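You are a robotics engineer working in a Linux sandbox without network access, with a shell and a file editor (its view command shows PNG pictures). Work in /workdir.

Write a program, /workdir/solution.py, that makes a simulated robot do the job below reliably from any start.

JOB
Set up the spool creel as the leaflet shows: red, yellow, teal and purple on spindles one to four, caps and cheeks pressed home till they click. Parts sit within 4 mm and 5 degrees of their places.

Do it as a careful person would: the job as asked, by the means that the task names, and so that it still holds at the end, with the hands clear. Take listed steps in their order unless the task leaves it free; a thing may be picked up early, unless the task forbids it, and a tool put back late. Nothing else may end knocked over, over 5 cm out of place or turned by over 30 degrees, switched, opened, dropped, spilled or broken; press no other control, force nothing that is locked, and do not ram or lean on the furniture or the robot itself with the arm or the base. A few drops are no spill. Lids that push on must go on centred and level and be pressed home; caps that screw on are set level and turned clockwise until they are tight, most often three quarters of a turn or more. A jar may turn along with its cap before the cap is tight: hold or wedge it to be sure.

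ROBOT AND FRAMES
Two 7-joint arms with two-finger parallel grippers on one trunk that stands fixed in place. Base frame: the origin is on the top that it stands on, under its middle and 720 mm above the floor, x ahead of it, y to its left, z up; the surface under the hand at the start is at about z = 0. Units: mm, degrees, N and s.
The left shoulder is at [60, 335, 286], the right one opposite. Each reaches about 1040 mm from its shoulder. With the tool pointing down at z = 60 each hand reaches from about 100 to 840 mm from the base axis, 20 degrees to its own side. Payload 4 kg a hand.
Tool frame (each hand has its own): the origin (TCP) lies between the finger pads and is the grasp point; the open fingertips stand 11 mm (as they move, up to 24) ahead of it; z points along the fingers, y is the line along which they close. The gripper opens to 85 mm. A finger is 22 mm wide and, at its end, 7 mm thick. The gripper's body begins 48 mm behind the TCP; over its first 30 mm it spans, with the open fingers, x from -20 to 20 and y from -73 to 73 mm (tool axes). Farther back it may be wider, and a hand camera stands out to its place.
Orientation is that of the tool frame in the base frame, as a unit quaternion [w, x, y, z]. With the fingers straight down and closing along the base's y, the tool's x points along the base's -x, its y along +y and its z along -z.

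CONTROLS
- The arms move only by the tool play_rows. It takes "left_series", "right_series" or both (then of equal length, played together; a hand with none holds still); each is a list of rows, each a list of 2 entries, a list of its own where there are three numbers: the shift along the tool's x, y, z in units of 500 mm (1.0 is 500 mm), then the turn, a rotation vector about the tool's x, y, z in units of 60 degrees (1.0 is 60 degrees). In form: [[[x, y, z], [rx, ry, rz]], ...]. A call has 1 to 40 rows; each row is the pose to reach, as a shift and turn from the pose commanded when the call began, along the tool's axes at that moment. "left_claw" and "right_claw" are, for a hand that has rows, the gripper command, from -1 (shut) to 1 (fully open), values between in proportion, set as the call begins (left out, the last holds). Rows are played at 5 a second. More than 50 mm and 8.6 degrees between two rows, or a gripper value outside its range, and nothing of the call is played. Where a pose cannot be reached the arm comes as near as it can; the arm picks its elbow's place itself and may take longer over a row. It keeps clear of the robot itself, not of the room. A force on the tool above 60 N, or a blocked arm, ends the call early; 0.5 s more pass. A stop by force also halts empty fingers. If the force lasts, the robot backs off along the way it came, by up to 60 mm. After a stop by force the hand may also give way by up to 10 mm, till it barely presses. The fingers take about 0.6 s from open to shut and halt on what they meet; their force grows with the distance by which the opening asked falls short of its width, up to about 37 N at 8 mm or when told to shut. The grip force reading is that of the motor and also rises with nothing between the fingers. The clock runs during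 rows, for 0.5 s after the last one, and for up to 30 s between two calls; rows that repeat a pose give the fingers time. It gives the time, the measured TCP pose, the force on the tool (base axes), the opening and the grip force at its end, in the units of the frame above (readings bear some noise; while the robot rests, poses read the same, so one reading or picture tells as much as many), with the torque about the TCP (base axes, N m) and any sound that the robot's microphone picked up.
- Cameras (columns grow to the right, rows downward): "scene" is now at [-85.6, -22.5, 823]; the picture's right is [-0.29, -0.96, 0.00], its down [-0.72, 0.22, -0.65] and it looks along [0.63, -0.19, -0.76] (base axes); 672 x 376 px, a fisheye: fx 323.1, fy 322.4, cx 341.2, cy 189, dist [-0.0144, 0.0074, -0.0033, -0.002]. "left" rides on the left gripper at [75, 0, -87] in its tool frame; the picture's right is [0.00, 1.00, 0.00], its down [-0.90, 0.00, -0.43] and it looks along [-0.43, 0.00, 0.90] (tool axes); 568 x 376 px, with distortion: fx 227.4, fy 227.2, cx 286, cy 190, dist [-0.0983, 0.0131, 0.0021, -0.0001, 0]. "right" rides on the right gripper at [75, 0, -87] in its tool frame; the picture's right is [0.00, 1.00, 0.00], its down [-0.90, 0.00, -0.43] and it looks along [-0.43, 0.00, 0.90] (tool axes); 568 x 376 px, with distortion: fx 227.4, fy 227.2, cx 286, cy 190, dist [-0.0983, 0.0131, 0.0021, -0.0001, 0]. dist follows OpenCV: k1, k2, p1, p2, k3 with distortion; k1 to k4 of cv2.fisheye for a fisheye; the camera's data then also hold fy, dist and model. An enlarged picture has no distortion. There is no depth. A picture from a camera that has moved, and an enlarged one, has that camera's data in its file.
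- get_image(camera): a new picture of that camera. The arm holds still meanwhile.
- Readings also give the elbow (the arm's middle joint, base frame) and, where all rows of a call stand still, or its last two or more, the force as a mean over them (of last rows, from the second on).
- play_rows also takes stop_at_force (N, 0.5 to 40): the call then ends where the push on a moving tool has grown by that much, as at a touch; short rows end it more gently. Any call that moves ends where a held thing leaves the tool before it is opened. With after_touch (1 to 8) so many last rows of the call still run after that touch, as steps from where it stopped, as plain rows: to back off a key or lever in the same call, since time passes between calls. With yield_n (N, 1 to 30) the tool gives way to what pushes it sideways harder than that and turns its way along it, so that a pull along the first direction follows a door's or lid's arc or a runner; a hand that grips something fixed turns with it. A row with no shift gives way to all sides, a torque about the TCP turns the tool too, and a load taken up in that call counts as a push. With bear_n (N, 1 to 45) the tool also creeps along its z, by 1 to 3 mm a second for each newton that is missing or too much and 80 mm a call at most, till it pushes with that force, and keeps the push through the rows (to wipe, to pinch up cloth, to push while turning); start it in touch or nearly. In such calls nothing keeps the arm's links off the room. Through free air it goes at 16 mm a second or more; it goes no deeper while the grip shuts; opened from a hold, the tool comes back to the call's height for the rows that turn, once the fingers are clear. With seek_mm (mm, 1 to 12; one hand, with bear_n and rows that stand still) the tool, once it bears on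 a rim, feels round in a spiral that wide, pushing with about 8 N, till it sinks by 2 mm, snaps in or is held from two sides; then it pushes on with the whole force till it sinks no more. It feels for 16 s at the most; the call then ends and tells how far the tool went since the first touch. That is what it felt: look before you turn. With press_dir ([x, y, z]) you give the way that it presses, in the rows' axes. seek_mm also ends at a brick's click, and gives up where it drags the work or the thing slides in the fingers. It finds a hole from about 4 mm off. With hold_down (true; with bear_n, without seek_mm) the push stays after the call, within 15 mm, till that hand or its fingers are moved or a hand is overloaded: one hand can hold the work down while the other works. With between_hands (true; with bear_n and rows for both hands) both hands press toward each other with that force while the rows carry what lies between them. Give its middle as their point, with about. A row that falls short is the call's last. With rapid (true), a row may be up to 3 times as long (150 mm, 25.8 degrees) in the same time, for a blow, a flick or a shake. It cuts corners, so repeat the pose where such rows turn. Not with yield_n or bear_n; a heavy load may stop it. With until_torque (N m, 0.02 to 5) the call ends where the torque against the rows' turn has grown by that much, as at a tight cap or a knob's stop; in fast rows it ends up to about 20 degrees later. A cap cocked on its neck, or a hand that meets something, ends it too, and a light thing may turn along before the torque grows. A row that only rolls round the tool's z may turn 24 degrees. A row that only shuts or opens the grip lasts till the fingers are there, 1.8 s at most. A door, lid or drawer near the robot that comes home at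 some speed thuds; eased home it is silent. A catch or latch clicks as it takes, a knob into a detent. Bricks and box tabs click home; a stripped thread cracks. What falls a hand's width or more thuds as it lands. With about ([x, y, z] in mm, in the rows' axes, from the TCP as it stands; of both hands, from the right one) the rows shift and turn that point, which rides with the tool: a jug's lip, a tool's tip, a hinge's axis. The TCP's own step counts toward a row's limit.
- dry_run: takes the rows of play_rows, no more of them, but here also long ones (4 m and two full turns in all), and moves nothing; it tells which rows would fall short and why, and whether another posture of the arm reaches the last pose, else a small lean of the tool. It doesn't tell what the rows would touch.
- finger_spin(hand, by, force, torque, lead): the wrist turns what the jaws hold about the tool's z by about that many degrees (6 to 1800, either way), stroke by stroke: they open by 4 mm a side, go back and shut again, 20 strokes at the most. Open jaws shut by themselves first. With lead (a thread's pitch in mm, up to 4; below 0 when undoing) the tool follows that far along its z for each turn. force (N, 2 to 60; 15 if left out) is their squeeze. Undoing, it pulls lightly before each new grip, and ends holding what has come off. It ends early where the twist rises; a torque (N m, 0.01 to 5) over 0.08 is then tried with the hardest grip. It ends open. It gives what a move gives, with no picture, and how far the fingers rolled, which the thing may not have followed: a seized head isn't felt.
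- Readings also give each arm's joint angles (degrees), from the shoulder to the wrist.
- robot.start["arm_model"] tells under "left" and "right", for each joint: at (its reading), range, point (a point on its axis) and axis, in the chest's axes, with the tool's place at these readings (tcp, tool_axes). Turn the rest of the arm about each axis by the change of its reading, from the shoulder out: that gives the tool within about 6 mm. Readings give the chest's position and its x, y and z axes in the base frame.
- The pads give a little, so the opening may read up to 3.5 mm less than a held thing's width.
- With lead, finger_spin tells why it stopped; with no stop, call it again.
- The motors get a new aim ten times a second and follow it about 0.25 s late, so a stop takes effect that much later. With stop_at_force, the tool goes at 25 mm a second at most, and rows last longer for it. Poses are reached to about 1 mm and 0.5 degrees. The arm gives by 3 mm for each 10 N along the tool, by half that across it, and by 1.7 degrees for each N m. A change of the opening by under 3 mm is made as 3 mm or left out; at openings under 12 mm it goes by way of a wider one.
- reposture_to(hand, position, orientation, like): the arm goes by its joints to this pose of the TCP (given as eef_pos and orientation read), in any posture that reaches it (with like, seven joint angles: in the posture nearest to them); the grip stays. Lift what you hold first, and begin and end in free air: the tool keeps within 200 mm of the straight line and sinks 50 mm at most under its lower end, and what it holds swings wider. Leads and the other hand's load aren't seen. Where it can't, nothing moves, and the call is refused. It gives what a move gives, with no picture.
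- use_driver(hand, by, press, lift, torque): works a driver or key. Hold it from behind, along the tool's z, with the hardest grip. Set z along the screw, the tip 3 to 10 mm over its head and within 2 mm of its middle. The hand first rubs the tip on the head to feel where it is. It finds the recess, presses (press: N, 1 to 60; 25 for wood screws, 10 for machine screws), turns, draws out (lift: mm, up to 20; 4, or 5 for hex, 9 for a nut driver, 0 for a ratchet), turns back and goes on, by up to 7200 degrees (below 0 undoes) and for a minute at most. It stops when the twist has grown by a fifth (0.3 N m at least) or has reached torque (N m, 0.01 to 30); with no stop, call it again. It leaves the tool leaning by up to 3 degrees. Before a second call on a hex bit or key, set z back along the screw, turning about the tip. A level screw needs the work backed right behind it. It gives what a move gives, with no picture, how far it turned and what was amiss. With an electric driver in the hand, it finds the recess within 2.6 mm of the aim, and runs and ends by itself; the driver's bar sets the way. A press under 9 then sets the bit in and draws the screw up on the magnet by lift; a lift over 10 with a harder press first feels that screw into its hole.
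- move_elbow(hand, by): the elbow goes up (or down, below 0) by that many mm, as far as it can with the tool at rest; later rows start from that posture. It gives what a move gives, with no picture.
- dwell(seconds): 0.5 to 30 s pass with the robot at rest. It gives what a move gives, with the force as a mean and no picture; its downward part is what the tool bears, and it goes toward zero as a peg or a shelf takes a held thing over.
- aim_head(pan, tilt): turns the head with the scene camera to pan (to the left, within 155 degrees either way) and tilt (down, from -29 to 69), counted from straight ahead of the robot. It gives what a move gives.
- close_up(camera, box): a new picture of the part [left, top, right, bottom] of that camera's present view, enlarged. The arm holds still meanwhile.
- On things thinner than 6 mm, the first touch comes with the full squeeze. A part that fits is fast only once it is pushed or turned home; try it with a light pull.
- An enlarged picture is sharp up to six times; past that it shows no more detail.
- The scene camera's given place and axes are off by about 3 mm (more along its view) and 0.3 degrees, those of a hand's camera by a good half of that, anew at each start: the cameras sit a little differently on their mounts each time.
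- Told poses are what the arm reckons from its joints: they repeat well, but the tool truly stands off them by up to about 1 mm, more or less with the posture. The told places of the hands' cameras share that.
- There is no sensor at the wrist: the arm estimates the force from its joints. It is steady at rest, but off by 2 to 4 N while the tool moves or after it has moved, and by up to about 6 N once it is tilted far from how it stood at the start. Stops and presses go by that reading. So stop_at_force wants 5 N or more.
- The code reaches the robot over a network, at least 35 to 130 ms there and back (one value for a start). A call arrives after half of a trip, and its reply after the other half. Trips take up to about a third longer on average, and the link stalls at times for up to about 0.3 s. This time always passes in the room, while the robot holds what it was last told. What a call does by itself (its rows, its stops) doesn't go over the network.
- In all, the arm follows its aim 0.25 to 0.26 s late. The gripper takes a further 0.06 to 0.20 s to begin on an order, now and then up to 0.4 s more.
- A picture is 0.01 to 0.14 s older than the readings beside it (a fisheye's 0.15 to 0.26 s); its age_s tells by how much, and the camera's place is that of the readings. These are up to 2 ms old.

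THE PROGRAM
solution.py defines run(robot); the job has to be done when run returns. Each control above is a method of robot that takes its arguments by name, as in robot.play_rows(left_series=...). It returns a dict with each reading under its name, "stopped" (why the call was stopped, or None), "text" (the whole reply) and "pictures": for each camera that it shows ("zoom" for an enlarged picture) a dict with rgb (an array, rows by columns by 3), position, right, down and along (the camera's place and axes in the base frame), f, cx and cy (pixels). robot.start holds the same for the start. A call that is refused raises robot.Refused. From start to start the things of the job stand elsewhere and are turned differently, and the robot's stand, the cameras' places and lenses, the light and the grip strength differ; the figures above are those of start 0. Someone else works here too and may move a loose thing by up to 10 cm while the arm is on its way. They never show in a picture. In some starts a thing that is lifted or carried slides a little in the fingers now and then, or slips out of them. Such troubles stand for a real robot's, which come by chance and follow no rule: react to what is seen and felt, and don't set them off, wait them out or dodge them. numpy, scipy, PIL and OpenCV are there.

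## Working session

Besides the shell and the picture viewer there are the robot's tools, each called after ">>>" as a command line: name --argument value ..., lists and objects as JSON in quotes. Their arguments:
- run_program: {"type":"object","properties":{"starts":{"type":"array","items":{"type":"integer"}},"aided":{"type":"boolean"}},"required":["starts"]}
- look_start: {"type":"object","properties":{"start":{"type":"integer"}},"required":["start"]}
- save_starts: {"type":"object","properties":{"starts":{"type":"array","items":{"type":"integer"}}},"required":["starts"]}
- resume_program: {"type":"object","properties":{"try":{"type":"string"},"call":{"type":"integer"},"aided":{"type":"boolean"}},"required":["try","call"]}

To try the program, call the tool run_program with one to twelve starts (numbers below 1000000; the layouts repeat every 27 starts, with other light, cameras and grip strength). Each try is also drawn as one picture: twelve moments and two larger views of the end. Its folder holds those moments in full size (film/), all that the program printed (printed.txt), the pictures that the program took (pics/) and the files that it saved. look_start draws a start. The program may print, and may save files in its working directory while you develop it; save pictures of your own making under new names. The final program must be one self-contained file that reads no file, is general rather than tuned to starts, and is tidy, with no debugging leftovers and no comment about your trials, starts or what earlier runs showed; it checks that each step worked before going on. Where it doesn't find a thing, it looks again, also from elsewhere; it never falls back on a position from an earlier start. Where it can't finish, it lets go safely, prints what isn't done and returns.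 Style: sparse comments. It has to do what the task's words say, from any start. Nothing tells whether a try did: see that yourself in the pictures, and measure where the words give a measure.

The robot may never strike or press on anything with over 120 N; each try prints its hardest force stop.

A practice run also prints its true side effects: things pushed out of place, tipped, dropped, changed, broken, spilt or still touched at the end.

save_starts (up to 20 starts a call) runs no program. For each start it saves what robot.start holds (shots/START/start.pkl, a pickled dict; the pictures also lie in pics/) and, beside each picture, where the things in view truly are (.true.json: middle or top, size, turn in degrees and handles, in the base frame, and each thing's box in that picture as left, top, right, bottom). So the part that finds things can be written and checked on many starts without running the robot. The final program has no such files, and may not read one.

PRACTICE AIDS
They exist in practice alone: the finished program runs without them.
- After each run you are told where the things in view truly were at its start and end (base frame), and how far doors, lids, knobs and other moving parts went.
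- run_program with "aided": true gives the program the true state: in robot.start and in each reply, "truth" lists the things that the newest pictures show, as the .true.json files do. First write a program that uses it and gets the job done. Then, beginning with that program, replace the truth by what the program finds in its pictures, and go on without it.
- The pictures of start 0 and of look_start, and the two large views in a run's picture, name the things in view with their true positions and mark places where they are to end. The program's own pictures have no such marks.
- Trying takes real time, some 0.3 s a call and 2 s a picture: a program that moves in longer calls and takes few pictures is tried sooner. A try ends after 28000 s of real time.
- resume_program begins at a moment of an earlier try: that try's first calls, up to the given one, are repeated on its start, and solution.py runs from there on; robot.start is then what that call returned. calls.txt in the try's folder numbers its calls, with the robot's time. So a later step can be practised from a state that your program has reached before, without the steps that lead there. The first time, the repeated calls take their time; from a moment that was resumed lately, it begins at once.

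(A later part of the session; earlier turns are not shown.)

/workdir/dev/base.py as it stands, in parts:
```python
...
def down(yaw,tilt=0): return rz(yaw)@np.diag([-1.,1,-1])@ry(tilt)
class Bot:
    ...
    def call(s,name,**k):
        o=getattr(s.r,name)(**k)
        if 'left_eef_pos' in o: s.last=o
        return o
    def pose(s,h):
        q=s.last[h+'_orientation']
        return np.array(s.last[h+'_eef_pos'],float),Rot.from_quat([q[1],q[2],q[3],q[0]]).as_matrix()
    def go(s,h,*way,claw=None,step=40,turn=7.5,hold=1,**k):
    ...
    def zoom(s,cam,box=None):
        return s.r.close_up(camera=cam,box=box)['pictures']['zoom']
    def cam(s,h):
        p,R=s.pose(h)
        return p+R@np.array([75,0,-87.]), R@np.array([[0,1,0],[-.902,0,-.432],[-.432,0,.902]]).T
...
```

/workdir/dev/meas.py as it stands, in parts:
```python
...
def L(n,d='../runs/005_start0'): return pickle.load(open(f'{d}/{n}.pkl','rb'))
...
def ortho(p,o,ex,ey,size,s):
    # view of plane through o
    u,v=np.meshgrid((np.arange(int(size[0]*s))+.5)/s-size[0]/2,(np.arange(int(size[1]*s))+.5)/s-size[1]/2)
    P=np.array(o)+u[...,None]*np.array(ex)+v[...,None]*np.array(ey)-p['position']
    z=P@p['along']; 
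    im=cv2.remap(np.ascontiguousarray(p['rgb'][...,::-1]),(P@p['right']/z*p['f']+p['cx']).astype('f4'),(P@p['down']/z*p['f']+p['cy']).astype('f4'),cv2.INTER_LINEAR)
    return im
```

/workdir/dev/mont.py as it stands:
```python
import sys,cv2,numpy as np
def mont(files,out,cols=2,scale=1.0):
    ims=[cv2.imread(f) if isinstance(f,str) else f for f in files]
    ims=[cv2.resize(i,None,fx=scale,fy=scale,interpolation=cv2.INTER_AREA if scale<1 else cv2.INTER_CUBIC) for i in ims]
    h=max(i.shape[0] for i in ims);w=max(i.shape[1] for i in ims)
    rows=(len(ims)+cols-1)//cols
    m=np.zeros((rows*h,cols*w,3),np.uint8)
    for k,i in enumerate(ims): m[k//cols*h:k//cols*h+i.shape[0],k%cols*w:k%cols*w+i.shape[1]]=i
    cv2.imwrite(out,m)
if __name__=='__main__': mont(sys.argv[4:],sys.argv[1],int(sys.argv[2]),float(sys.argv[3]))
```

View /workdir/pics/a.png

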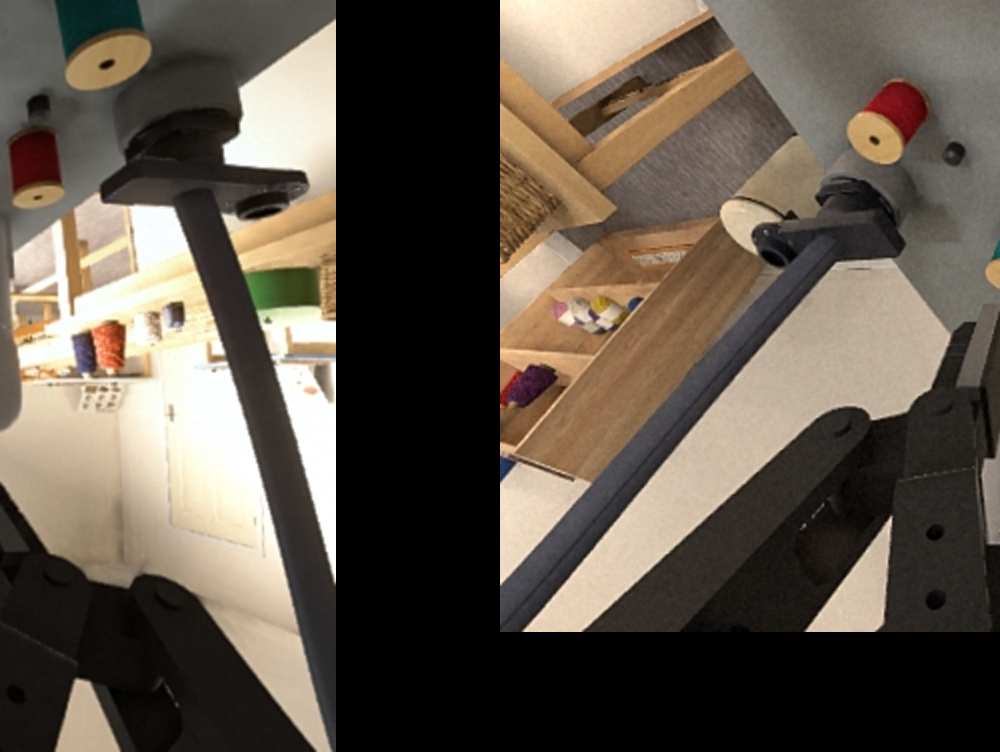

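```bash
cd /workdir/dev; cat > kin0.py <<'E'
class Arm:
    def __init__(s,start,h):
        m=start['arm_model'][h]; s.h=h
        C=np.array(start['chest axes'],float).T; c=np.array(start['chest position'],float)
        s.axis=np.array(m['axis'])@C.T; s.axis/=np.linalg.norm(s.axis,axis=1)[:,None]
        s.point=np.array(m['point'])@C.T+c; s.tcp=C@m['tcp']+c; s.tool=C@np.array(m['tool_axes']).T; s.at=np.array(m['at'])
        p,R,pts,ax=s.fk(np.zeros((1,7)))
        s.sign=np.sign(ax[0].sum(1)); s.S=pts[0,1]*[1,0,1]+pts[0,0]*[0,1,0]; s.zero=R[0]
        s.L=np.diff([pts[0,1,2],pts[0,3,2],pts[0,5,2],p[0,2]])
    def fk(s,q):
        n=len(q);R=np.tile(np.eye(3),(n,1,1));t=np.zeros((n,3));pts=[];ax=[]
        for i in range(7):
            pts.append(R@s.point[i]+t);ax.append(R@s.axis[i])
            R=R@Rot.from_rotvec(np.radians(q[:,i]-s.at[i])[:,None]*s.axis[i]).as_matrix()
            t=pts[-1]-R@s.point[i]
        return R@s.tcp+t,R@s.tool,np.stack(pts,1),np.stack(ax,1)
    def ik(s,p,R,q3):
        w=p-s.L[2]*R[:,2]-s.S; L1,L2=s.L[:2]
        q4=np.arccos((w@w-L1**2-L2**2)/(2*L1*L2)); t=np.radians(q3)*s.sign[2]
        a,b,c=L2*np.sin(q4)*np.cos(t),L2*np.sin(q4)*np.sin(t),L1+L2*np.cos(q4)
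        rho=np.hypot(w[0],w[1]); q1=np.arctan2(w[1],w[0])-np.arcsin(b/rho); q2=np.arctan2(np.sqrt(rho**2-b*b),w[2])-np.arctan2(a,c)
        M=(Rot.from_euler('ZYZ',[q1,q2,t])*Rot.from_euler('Y',q4)).as_matrix().T@R@s.zero.T
        e=Rot.from_matrix(M).as_euler('ZYZ')
        return np.degrees([q1,q2,t,q4,*e])*s.sign
def quat(R):
    q=Rot.from_matrix(R).as_quat(); return [q[3],q[0],q[1],q[2]]
E
cat base.py kin0.py > ../solution.py; cat >> ../solution.py <<'E'
import time
def run(robot):
    np.set_printoptions(precision=1,suppress=True)
    b=Bot(robot); A={h:Arm(robot.start,h) for h in('left','right')}
    def rep(h,p,R,q3=0):
        p=np.array(p,float);q=A[h].ik(p,R,q3);t=b.last['time_s'];t0=time.time()
        o=b.call('reposture_to',hand=h,position=p.tolist(),orientation=quat(R),like=q.tolist())
        P,Q=b.pose(h)
        print(h,q,np.array(o[h+'_joint angles'])-q,P-p,np.degrees(Rot.from_matrix(Q@R.T).as_rotvec()),'%.1f s %.1f real'%(o['time_s']-t,time.time()-t0),o['stopped'],o[h+'_ft_force'])
    def snap(n):
        P,Q=b.pose('left'); c,C=b.cam('right'); v=C.T@(P-Q[:,2]*80-c); u=np.array([286,190])+227*v[:2]/v[2]
        z=b.zoom('right',[int(u[0]-130),int(u[1]-86),int(u[0]+130),int(u[1]+86)]); z['tool']=(P,Q); z['gap']=b.last['left_finger_gap']; pickle.dump(z,open(n+'.pkl','wb'))
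    rep('left',[330,250,330],down(180))
    rep('right',[330,-120,330],down(90,-60),0)
    snap('t0')
    b.go('left',(b.pose('left')[0],None),claw=-1,hold=4); snap('t1')
    rep('left',[330,250,330],down(90))
    snap('t2')
    for i,c in enumerate((-0.5,0.2,1)):
        b.go('left',(b.pose('left')[0],None),claw=c,hold=4); snap('t%d'%(3+i)); print(c,b.last['left_finger_gap'])
    rep('right',[330,-400,330],down(90),20)
    rep('left',[330,250,200],down(180,30),0)
    rep('left',[331,251,200],down(180,30),0)
    b.go('left',([330,250,130],None)); print(b.last['left_joint angles'],b.pose('left')[0],b.last['left_ft_force'])
    for d in (0.3,0.3,0.3,-0.3,-0.3):
        b.go('left',(b.pose('left')[0]+[d,d,0],None)); print(b.last['left_joint angles'],b.pose('left')[0],b.last['left_ft_force'])
    b.go('left',([330,250,200],None))
    rep('left',[330,250,200],down(180,30),30)
    rep('left',[330,-100,250],down(60,30),0)
    rep('left',[250,600,250],down(-60,0),0)
E
```

```text
(no output)
```

>>> run_program --starts '[0]'

```text
start 0: the program crashed; ended at 37 s after 15 calls; force stops 0; side effects: none; picture: runs/007_start0/film.png
truly, at the start (base frame, mm): creel base middle [319.0, -182.0, 58.0], turned -89.0 degrees; felt brake washer middle [244.0, 212.0, 19.0], turned -90.0 degrees; red yarn spool middle [95.0, 89.0, 35.0], turned -173.0 degrees; felt brake washer middle [298.0, 212.0, 19.0], turned -90.0 degrees; yellow yarn spool middle [314.0, 29.0, 35.0], turned -17.0 degrees; felt brake washer middle [352.0, 212.0, 19.0], turned -90.0 degrees; teal yarn spool middle [153.0, -105.0, 35.0], turned 117.0 degrees; felt brake washer middle [406.0, 212.0, 19.0], turned -90.0 degrees; purple yarn spool middle [337.0, 132.0, 35.0], turned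 86.0 degrees; tension bar middle [289.0, -488.0, 21.0], turned -99.0 degrees; tension bar middle [281.0, -542.0, 21.0], turned -99.0 degrees; reed middle [273.0, -598.0, 47.0], turned -9.0 degrees; stop cap middle [421.0, 367.0, 10.0], turned -92.0 degrees; stop cap middle [123.0, 26.0, 10.0], turned 32.0 degrees; stop cap middle [526.0, 73.0, 10.0], turned 118.0 degrees; stop cap middle [269.0, 339.0, 10.0], turned -72.0 degrees
truly, at the end (base frame, mm): creel base middle [319.0, -182.0, 58.0], turned -89.0 degrees; felt brake washer middle [244.0, 212.0, 19.0], turned -90.0 degrees; red yarn spool middle [95.0, 89.0, 35.0], turned -173.0 degrees; felt brake washer middle [298.0, 212.0, 19.0], turned -90.0 degrees; yellow yarn spool middle [314.0, 29.0, 35.0], turned -17.0 degrees; felt brake washer middle [352.0, 212.0, 19.0], turned -90.0 degrees; teal yarn spool middle [153.0, -105.0, 35.0], turned 117.0 degrees; felt brake washer middle [406.0, 212.0, 19.0], turned -90.0 degrees; purple yarn spool middle [337.0, 132.0, 35.0], turned 86.0 degrees; tension bar middle [289.0, -488.0, 21.0], turned -99.0 degrees; tension bar middle [281.0, -542.0, 21.0], turned -99.0 degrees; reed middle [273.0, -598.0, 47.0], turned -9.0 degrees; stop cap middle [421.0, 367.0, 10.0], turned -92.0 degrees; stop cap middle [123.0, 26.0, 10.0], turned 32.0 degrees; stop cap middle [526.0, 73.0, 10.0], turned 118.0 degrees; stop cap middle [269.0, 339.0, 10.0], turned -72.0 degrees
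left [ 16.5  -3.5   0.  105.7  -0.   77.8 -16.5] [-3.2  0.2 -2.8 -0.2 -0.2  0.2  0.5] [ 0.  -0.1 -0.2] [0.  0.1 0. ] 8.8 s 3.9 real None [1.7, -1.3, 1.4]
right [-12.2   6.9   0.  127.2 -60.2  77.5 -46. ] [-0.2  0.1  0.   0.1  0.2  0.1  0.5] [-0.2 -0.3 -0.7] [ 0.1 -0.1  0.2] 10.6 s 6.6 real None [-2.6, 1.1, -0.3]
left [ 16.5  -3.5   0.  105.7  -0.   77.8  73.5] [ 0.1  0.   0.4  0.  -0.1 -0.   0.5] [-0.1  0.2 -0.3] [-0.1  0.1 -0.2] 5.3 s 3.8 real None [0.1, -1.2, 1.3]
-0.5 20.8
0.2 50.8
1 84.8
right [  7.2  -4.1  20.  106.    1.4  77.9 -77.5] [-4.3 -0.4 -3.5  0.4 -0.3  0.   0.9] [ 0.4 -0.2  0.5] [ 0.2 -0.1  0.1] 3.9 s 2.0 real None [-2.2, 2.5, -0.1]
Traceback (most recent call last):
  File "solution.py", line 98, in run
    rep('left',[330,250,200],down(180,30),0)
    ~~~^^^^^^^^^^^^^^^^^^^^^^^^^^^^^^^^^^^^^
  File "solution.py", line 83, in rep
    o=b.call('reposture_to',hand=h,position=p.tolist(),orientation=quat(R),like=q.tolist())
  File "solution.py", line 11, in call
    o=getattr(s.r,name)(**k)
Refused: it found no way there; nothing moved
```

```bash
cd /workdir/dev; python3 - <<'E'
from meas import *
from mont import mont
ims=[]
for i in (0,1,2,3,4,5):
    p=L('t%d'%i,'../runs/007_start0');P,Q=p['tool']
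    ex=Q[:,0] if i<2 else Q[:,1]
    o=P-Q[:,2]*70
    im=ortho(p,o,ex,Q[:,2],(240,220),2.3); im=(255*(im/255.)**0.6).astype('u1')
    for k in range(-100,101,20):
        x=int((k+120)*2.3); cv2.line(im,(x,0),(x,506),(0,200,200) if k else (0,0,255),1); cv2.putText(im,str(k),(x+2,12),0,.35,(0,0,0))
    for k in range(-160,41,20):
        y=int((k+180)*2.3); cv2.line(im,(0,y),(552,y),(0,200,200) if k else (0,0,255),1); cv2.putText(im,str(k),(2,y-2),0,.35,(0,0,0))
    cv2.putText(im,str(p['gap']),(450,490),0,.6,(255,0,0)); ims.append(im); print(Q.T@(p['position']-P))
mont(ims,'../pics/a.png',3)
E
```

```text
[ -0.6 483.2  22.2]
[ -0.5 483.2  22.2]
[483.5  -0.9  22.9]
[483.5  -0.9  22.9]
[483.4  -1.   22.8]
[483.5  -1.   22.8]
```

View /workdir/pics/a.png

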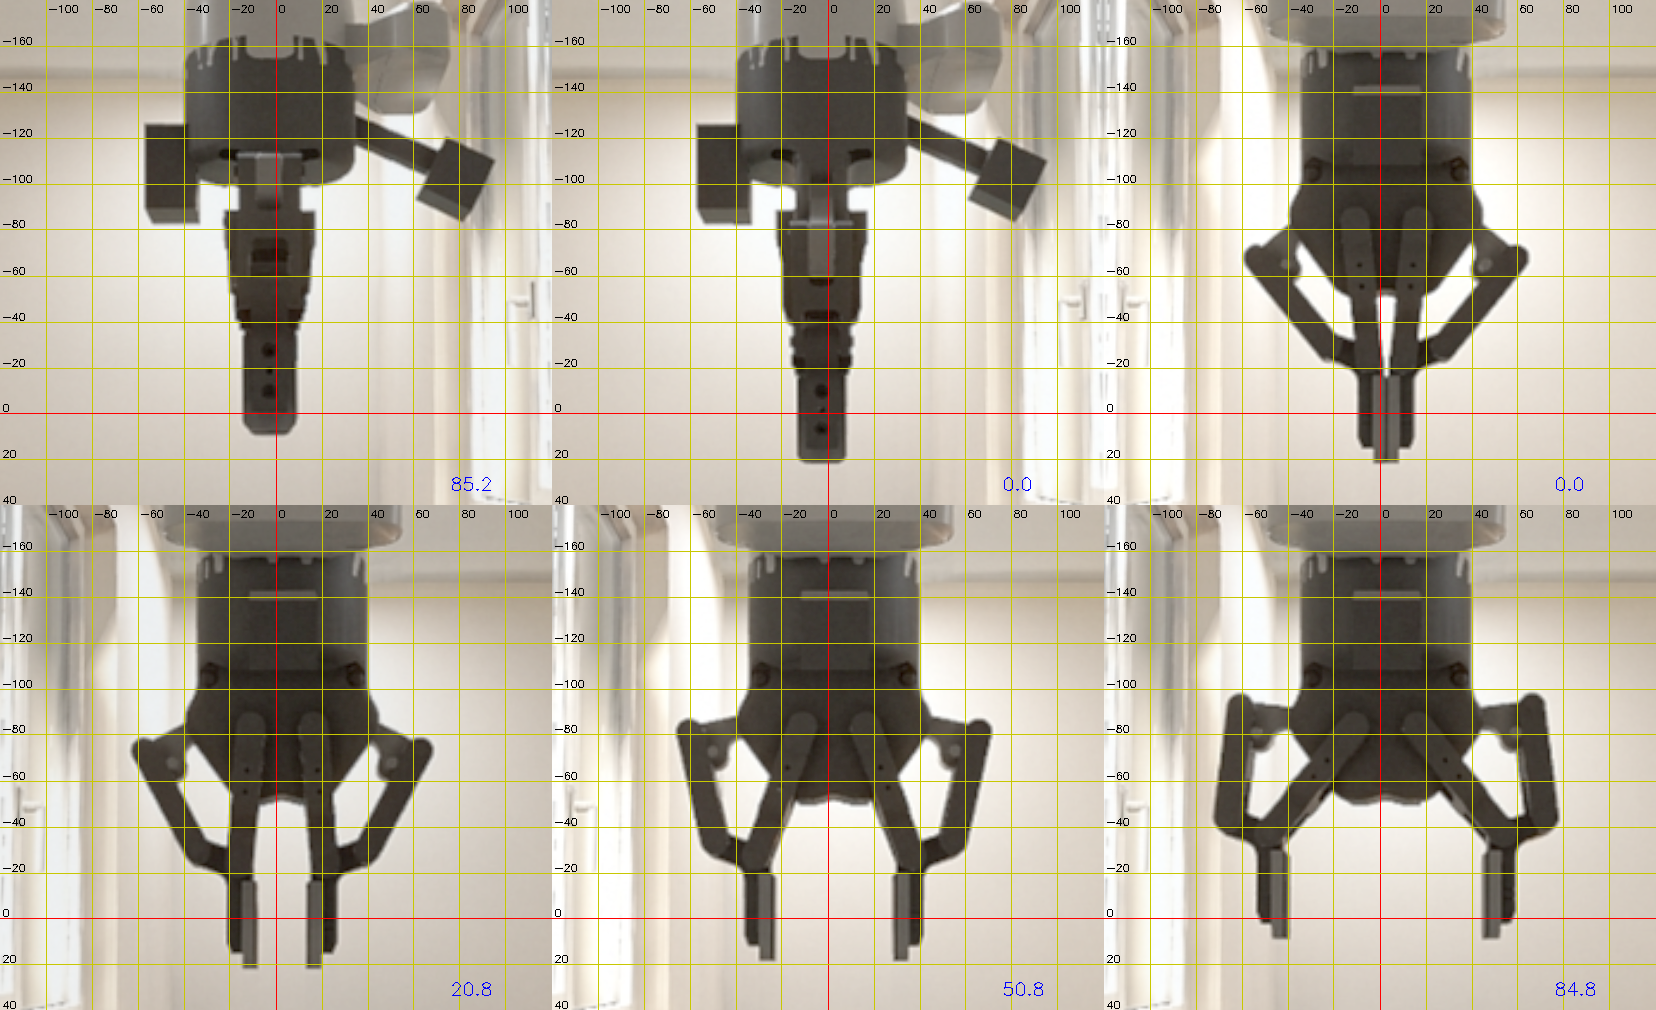

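```bash
mkdir -p /workdir/src; cd /workdir/src; cat > a_geom.py <<'E'
"""Sets up the spool creel: washers, spools, caps, cheeks, reed and tension bars, in the leaflet's order."""
import itertools

import cv2
import numpy as np
from scipy.ndimage import gaussian_filter1d
from scipy.spatial.transform import Rotation

UP = np.array([0.0, 0.0, 1.0])


# ---------------------------------------------------------------- poses (4 x 4, mm and degrees)

def shift(x=0.0, y=0.0, z=0.0):
    T = np.eye(4)
    T[:3, 3] = x, y, z
    return T


def turn(x=0.0, y=0.0, z=0.0):
    T = np.eye(4)
    T[:3, :3] = Rotation.from_rotvec([x, y, z], degrees=True).as_matrix()
    return T


def inv(T):
    return np.linalg.inv(T)


def apply(T, points):
    return np.asarray(points, float) @ T[:3, :3].T + T[:3, 3]


def rotvec(T):
    return Rotation.from_matrix(T[:3, :3]).as_rotvec(degrees=True)


def unit(v):
    return v / np.maximum(np.linalg.norm(v, axis=-1, keepdims=True), 1e-9)


def yaw_of(T):
    return np.degrees(np.arctan2(T[1, 0], T[0, 0]))


def lean_of(T):
    return np.degrees(np.arccos(np.clip(T[2, 2], -1, 1)))


def apart(A, B):
    return np.linalg.norm(A[:3, 3] - B[:3, 3])


def blend(A, B, t):
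    T = A @ turn(*rotvec(inv(A) @ B) * t)
    T[:3, 3] = A[:3, 3] + (B[:3, 3] - A[:3, 3]) * t
    return T


# ---------------------------------------------------------------- shapes

class Piece:
    """A box, or a cylinder along one axis, between two corners; a cut one is taken out of its solid."""

    def __init__(self, x, y, z, axis=None, cut=False, drawn=True):
        span = np.array([(-s, s) if np.isscalar(s) else s for s in (x, y, z)], float)
        self.middle, self.half = span.mean(1), np.ptp(span, axis=1) / 2
        self.axis, self.cut, self.drawn = axis, cut, drawn

    def distance(self, points):
        p = np.abs(points - self.middle)
        if self.axis is None:
            d = p - self.half
        else:
            a, b, c = self.axis, (self.axis + 1) % 3, (self.axis + 2) % 3
            d = np.stack([p[..., a] - self.half[a], np.hypot(p[..., b], p[..., c]) - self.half[b]], -1)
        return np.linalg.norm(np.maximum(d, 0), axis=-1) + np.minimum(d.max(-1), 0)

    def creases(self, step):
        """Yields points, their tangents and two normals of the faces that meet there."""
        E = np.eye(3)
        if self.axis is None:
            for a, s, t in itertools.product(range(3), (-1, 1), (-1, 1)):
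                u, v = E[(a + 1) % 3] * s, E[(a + 2) % 3] * t
                points = self.middle + (u + v) * self.half + self.along(a, step)
                yield [np.broadcast_to(w, points.shape) for w in (points, E[a], u, v)]
            return
        a, radius = self.axis, self.half[(self.axis + 1) % 3]
        angle = np.linspace(0, 2 * np.pi, max(24, int(2 * np.pi * radius / step)), endpoint=False)[:, None]
        out = np.cos(angle) * E[(a + 1) % 3] + np.sin(angle) * E[(a + 2) % 3]
        for s in (-1, 1):
            points = self.middle + out * radius + E[a] * s * self.half[a]
            yield [np.broadcast_to(w, points.shape) for w in (points, np.cross(E[a], out), out, E[a] * s)]

    def flanks(self, eye, step):
        """Yields the two lines where a cylinder's side turns away from the eye."""
        axis, radius = np.eye(3)[self.axis], self.half[(self.axis + 1) % 3]
        to_eye = (eye - self.middle) * (1 - axis)
        cos = radius / max(np.linalg.norm(to_eye), 1e-6)
        for s in (-1, 1) if cos < 0.7 else ():
            out = unit(to_eye) * cos + np.cross(axis, unit(to_eye)) * s * np.sqrt(1 - cos ** 2)
            points = self.middle + out * radius + self.along(self.axis, step)
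            yield [np.broadcast_to(w, points.shape) for w in (points, axis, out)]

    def along(self, a, step):
        n = max(2, int(2 * self.half[a] / step))
        return np.outer((2 * np.arange(n) + 1) / n - 1, np.eye(3)[a] * self.half[a])


class Solid:
    def __init__(self, *pieces, step=2.0):
        self.pieces, self.step = pieces, step
        self.low = np.min([p.middle - p.half for p in pieces if not p.cut], 0)
        self.high = np.max([p.middle + p.half for p in pieces if not p.cut], 0)
        self.middle, self.radius = (self.low + self.high) / 2, np.linalg.norm(self.high - self.low) / 2
        self.sharp = None

    def distance(self, points):
        d = np.min([p.distance(points) for p in self.pieces if not p.cut], 0)
        return np.max([d] + [-p.distance(points) for p in self.pieces if p.cut], 0)

    def outline(self, eye):
        """Points, tangents and outward directions of the edges that may show from the eye."""
        if self.sharp is None:
            found = [(*edge, np.full((len(edge[0]), 1), -1.0 if p.cut else 1.0))
                     for p in self.pieces if p.drawn for edge in p.creases(self.step)]
            P, T, U, V, sign = (np.concatenate(c) for c in zip(*found))
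            sides = np.array([s * U + t * V for s in (-1, 1) for t in (-1, 1)])
            empty = self.distance(P + 0.2 * sides) > 0
            keep = empty.sum(0) == 3
            self.sharp = P[keep], T[keep], unit((sides * empty[..., None]).sum(0))[keep]
        lines = [line for p in self.pieces if p.drawn and p.axis is not None and not p.cut
                 for line in p.flanks(eye, self.step)]
        return [np.concatenate(c) for c in zip(self.sharp, *lines)]


class Thing:
    def __init__(self, solid, pose, name=""):
        self.solid, self.pose, self.name = solid, pose, name

    @property
    def middle(self):
        return apply(self.pose, self.solid.middle)

    def distance(self, points):
        return self.solid.distance((points - self.pose[:3, 3]) @ self.pose[:3, :3])

    def hides(self, points, eye):
        """Which of the points this thing hides from the eye."""
        to_eye, reach = unit(eye - points), np.linalg.norm(eye - points, axis=1)
        near = np.linalg.norm(np.cross(self.middle - points, to_eye), axis=1) < self.solid.radius
        live, gone, hidden = np.flatnonzero(near), np.zeros(len(points)), np.zeros(len(points), bool)
        for _ in range(60):
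            if not len(live):
                break
            d = self.distance(points[live] + to_eye[live] * gone[live, None])
            hidden[live[d < 0]] = True
            gone[live] += np.maximum(d, 0.8)
            live = live[(d >= 0) & (gone[live] < reach[live])]
        return hidden
E
cat > c_view.py <<'E'


# ---------------------------------------------------------------- pictures

class View:
    """An enlarged, undistorted picture and the camera that took it."""

    def __init__(self, picture, correction=np.zeros(3)):
        self.rgb = np.ascontiguousarray(picture["rgb"])
        self.axes = np.array([picture[k] for k in ("right", "down", "along")], float)
        self.eye = np.array(picture["position"], float) + correction @ self.axes
        self.f, self.centre = picture["f"], np.array([picture["cx"], picture["cy"]], float)
        self.size = np.array(self.rgb.shape[1::-1])
        self.screens = []

    def project(self, points):
        p = (np.asarray(points, float) - self.eye) @ self.axes.T
        return p[..., :2] / np.maximum(p[..., 2:], 1e-3) * self.f + self.centre

    def on_level(self, pixels, z):
        rays = (np.asarray(pixels, float) - self.centre) / self.f @ self.axes[:2] + self.axes[2]
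        return self.eye + rays * (z - self.eye[2]) / np.minimum(rays[..., 2:], -1e-3)

    def inside(self, pixels, margin=0):
        return np.all((pixels >= margin) & (pixels <= self.size - 1 - margin), axis=-1)

    def sees(self, points, others=(), margin=0):
        seen = self.inside(self.project(points), margin)
        for thing in [*others, *self.screens]:
            seen[seen] = ~thing.hides(points[seen], self.eye)
        return seen

    def sample(self, pixels, image=None):
        pixels = pixels.astype(np.float32)
        return cv2.remap(self.rgb if image is None else image, pixels[..., 0], pixels[..., 1], cv2.INTER_LINEAR,
                         borderMode=cv2.BORDER_REPLICATE)


class Trace:
    """The edge strength across a thing's outline in one view, and how the outline moves with its pose."""

    def __init__(self, view, thing, others, spread):
        T = thing.pose
        P, tangents, outward = thing.solid.outline(apply(inv(T), view.eye))
        seen = view.sees(apply(T, P + 0.35 * outward), [thing, *others], 3)
        P, tangents = P[seen], tangents[seen]
        pixels = view.project(apply(T, P))
        along = view.project(apply(T, P + 0.1 * tangents)) - pixels
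        self.scale = view.f / np.linalg.norm(apply(T, P) - view.eye, axis=1)
        long = np.linalg.norm(along, axis=1) > 0.02 * self.scale
        P, self.pixels, along, self.scale = P[long], pixels[long], unit(along[long]), self.scale[long]
        self.normals = along[:, ::-1] * [1, -1]
        nudges = [shift(*d) for d in np.eye(3) * 0.1] + [turn(*d) for d in np.eye(3) * 0.1]
        self.slope = np.stack([((view.project(apply(T @ N, P)) - self.pixels) * self.normals).sum(1) * 10
                               for N in nudges], 1)
        self.reach = int(np.clip(2 * np.linalg.norm(self.slope * spread, axis=1).max(initial=0), 6, 150)) + 3
        self.strength = np.zeros((0, 2 * self.reach + 1))
        if len(P):
            line = self.pixels[:, None] + np.arange(-self.reach, self.reach + 1)[:, None] * self.normals[:, None]
            tone = 16 * np.sqrt(view.rgb.astype(np.float32) + 6)
            profile = np.mean([view.sample(line + along[:, None] * k, tone) for k in range(-2, 3)], 0)
            self.strength = np.linalg.norm(gaussian_filter1d(profile, 1.0, axis=1, order=1), axis=2)

    def score(self, steps, slack):
        """How well each of the pose steps lays the outline on edges."""
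        edge = self.strength ** 2 / (self.strength ** 2 + 25)
        edge = gaussian_filter1d(edge, max(0.7, slack * np.median(self.scale)), axis=1)
        at = np.clip(np.rint(steps @ self.slope.T).astype(int) + self.reach, 0, 2 * self.reach)
        return edge[np.arange(len(edge)), at].sum(1) * np.sqrt(max(1.0, slack * np.median(self.scale)))

    def nearest_edges(self, step, slack):
        """For each outline point: where its edge is found (pixels), and a weight."""
        s, n = self.strength, np.arange(len(self.strength))
        off = np.arange(1 - self.reach, self.reach) - (self.slope @ step)[:, None]
        peak = (s[:, 1:-1] >= s[:, :-2]) & (s[:, 1:-1] > s[:, 2:])
        width = np.maximum(0.8, slack * self.scale)[:, None]
        merit = peak * s[:, 1:-1] ** 2 / (s[:, 1:-1] ** 2 + 16) * np.exp(-0.5 * (off / width) ** 2)
        k = merit.argmax(1)
        a, b, c = s[n, k], s[n, k + 1], s[n, k + 2]
        return k + 1 - self.reach + np.clip((c - a) / np.maximum(4 * b - 2 * a - 2 * c, 1e-6), -1, 1), merit[n, k]


def fit(views, thing, spread, others=()):
    """Lays the thing's outline on the pictures' edges. spread tells how unsure its pose is, along and about its
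    own axes. Returns the fitted thing and the share of its outline that was found."""
    spread = np.array(spread, float)
    random = np.random.default_rng(0)
    total, share = np.zeros(6), 0.0
    for width in (1.0, 0.3, 0.05):
        here = Thing(thing.solid, thing.pose @ shift(*total[:3]) @ turn(*total[3:]), thing.name)
        traces = [t for t in (Trace(v, here, others, spread * width) for v in views) if len(t.pixels) > 5]
        if not traces:
            return thing, 0.0
        step = np.zeros(6)
        if width > 0.1:
            steps, size = np.zeros((1, 6)), spread * width
            for _ in range(5):
                slack = 0.35 * np.linalg.norm(size[:3]) / np.sqrt(3)
                tries = steps[random.integers(len(steps), size=2000)] + random.normal(size=(2000, 6)) * size
                tries = np.vstack([steps, tries])
                score = sum(t.score(tries, slack) for t in traces)
                score *= np.exp(-0.01 * (((tries + total) / spread) ** 2).sum(1))
                steps, size = tries[np.argsort(-score)[:30]], size * 0.5
            step = steps[0]
        for slack in (0.6, 0.6, 0.4, 0.4, 0.3, 0.3):
            A, b, found = np.diag(spread ** -2), -total / spread ** 2, []
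            for t in traces:
                offset, weight = t.nearest_edges(step, slack)
                found.append(weight)
                weight = weight / (0.6 ** 2 + (0.3 * t.scale) ** 2)
                A, b = A + t.slope.T @ (t.slope * weight[:, None]), b + t.slope.T @ (offset * weight)
            step, share = np.linalg.solve(A, b), np.mean(np.concatenate(found) > 0.15)
        moved = shift(*total[:3]) @ turn(*total[3:]) @ shift(*step[:3]) @ turn(*step[3:])
        total = np.r_[moved[:3, 3], rotvec(moved)]
    return Thing(thing.solid, thing.pose @ shift(*total[:3]) @ turn(*total[3:]), thing.name), share
E
cat > b_parts.py <<'E'


# ---------------------------------------------------------------- the kit's parts, each in its own frame

DECK, TIP = 20.0, 116.0
SPINDLES = [(x, 48.0) for x in (-105, -35, 35, 105)]
SLOTS = [(x, -40.0) for x in (-100, 100)]

BASE = Solid(Piece(145, 80, (0, DECK)),
             *[Piece((x - 4, x + 4), (y - 4, y + 4), (DECK - 1, TIP - 1.3), axis=2) for x, y in SPINDLES],
             *[Piece((x - 2.6, x + 2.6), (y - 2.6, y + 2.6), (TIP - 2, TIP), axis=2) for x, y in SPINDLES],
             *[Piece((x - 6.4, x + 6.4), (y - 20.6, y + 20.6), (3, 30), cut=True) for x, y in SLOTS], step=4)
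WASHER = Solid(Piece(19, 19, (0, 5), axis=2), Piece(4.6, 4.6, (-1, 6), axis=2, cut=True))
SPOOL = Solid(Piece(26, 26, (0, 4), axis=2), Piece(24, 24, (1, 69), axis=2, drawn=False), Piece(26, 26, (66, 70), axis=2),
              Piece(5.1, 5.1, (-1, 71), axis=2, cut=True))
CAP = Solid(Piece(10.4, 10.4, (0, 16), axis=2), Piece(7.5, 7.5, (15, 18), axis=2, drawn=False),
            Piece(4.6, 4.6, (15, 20), axis=2), step=1)
CHEEK = Solid(Piece(36, 6, (0, 57)), Piece(20, 6, (-16, 1)), Piece(3.6, 7, (12, 60), cut=True),
              Piece((15.5, 26.5), 7, (35, 60), cut=True), Piece((-26.5, -15.5), 7, (35, 60), cut=True))
REED = Solid(Piece(108, 3, (0, 62)), Piece((107.5, 113.5), 7.5, (0, 62)), Piece((-113.5, -107.5), 7.5, (0, 62)), step=3)
BAR = Solid(Piece(110, 5, 5, axis=0), Piece((109.5, 115.5), 8.5, 8.5, axis=0), Piece((-115.5, -109.5), 8.5, 8.5, axis=0), step=2)
E
cd ../dev; cat > lib.py <<'E'
import glob,pickle,os,sys,json,time
import numpy as np
np.set_printoptions(precision=2,suppress=True,linewidth=170)
for _f in sorted(glob.glob('/workdir/src/?_*.py')): exec(compile(open(_f).read(),_f,'exec'))
from mont import mont
def P(n,d): return pickle.load(open(f'/workdir/runs/{d}/{n}.pkl','rb'))
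def draw(view,things,others=(),gamma=0.7,scale=1):
    im=(255*(view.rgb[...,::-1]/255.)**gamma).astype('u1').copy()
    im=cv2.resize(im,None,fx=scale,fy=scale,interpolation=cv2.INTER_CUBIC)
    for t in things:
        Pp,tn,out=t.solid.outline(apply(inv(t.pose),view.eye))
        seen=view.sees(apply(t.pose,Pp+.35*out),[*things,*others])
        for u in view.project(apply(t.pose,Pp[seen])):
            u=(u+.5)*scale-.5
            cv2.circle(im,(int(round(u[0]*16)),int(round(u[1]*16))),14,(255,255,0),-1,cv2.LINE_AA,4)
    return im
def show(T): return np.r_[T[:3,3],rotvec(T)]
E
cat > f1.py <<'E'
from lib import *
g=lambda i:View(P('g%02d'%i,'005_start0'))
ims=[]
def do(ids,solid,T,spread):
    vs=[g(i) for i in ids]; t0=time.time()
    t,sh=fit(vs,Thing(solid,T),spread); print(ids,show(t.pose),'%.2f %.1fs'%(sh,time.time()-t0))
    ims.extend(draw(v,[t]) for v in vs); return t
B=shift(319,-182,0)@turn(z=-89)
do([8],BASE,B,[3,3,2,.3,.3,1]);do([12],BASE,B,[3,3,2,.3,.3,1])
do([9,10,11],BASE,B,[3,3,2,.3,.3,1])
do([7],SPOOL,shift(314,29,0),[3,3,2,.3,.3,.01])
do([4,5],CAP,shift(269,339,0),[3,3,2,.3,.3,.01])
do([15,16],REED,shift(273,-598,16)@turn(z=-9),[3,3,2,.3,.3,1])
do([18],BAR,shift(289,-488,21)@turn(z=-9),[3,3,2,.01,.3,1])
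do([17],CHEEK,shift(346,-425,22)@turn(z=-9),[3,3,2,.3,.3,1])
mont(ims,'../pics/a.png',3)
E
python3 f1.py
```

```text
[8] [ 321.12 -179.18    2.46    0.77   -0.38  -88.69] 0.71 0.2s
[12] [ 320.7  -180.21    4.49    0.55   -0.2   -88.48] 0.70 0.1s
[9, 10, 11] [ 321.36 -180.     -0.78    0.1    -0.21  -88.55] 0.84 0.1s
[7] [314.36  30.5   -0.08  -0.02  -1.07   0.  ] 0.85 0.1s
[4, 5] [269.06 341.03  -1.15  -0.01  -0.2    0.  ] 0.96 0.1s
[15, 16] [ 272.22 -602.74   13.29   -0.21   -0.03   -8.42] 0.81 0.1s
[18] [ 288.7  -487.26   21.68   -0.     -0.04   -8.72] 0.65 0.0s
[17] [ 344.94 -424.63   20.03    0.2    -0.01   -8.55] 0.97 0.1s
```

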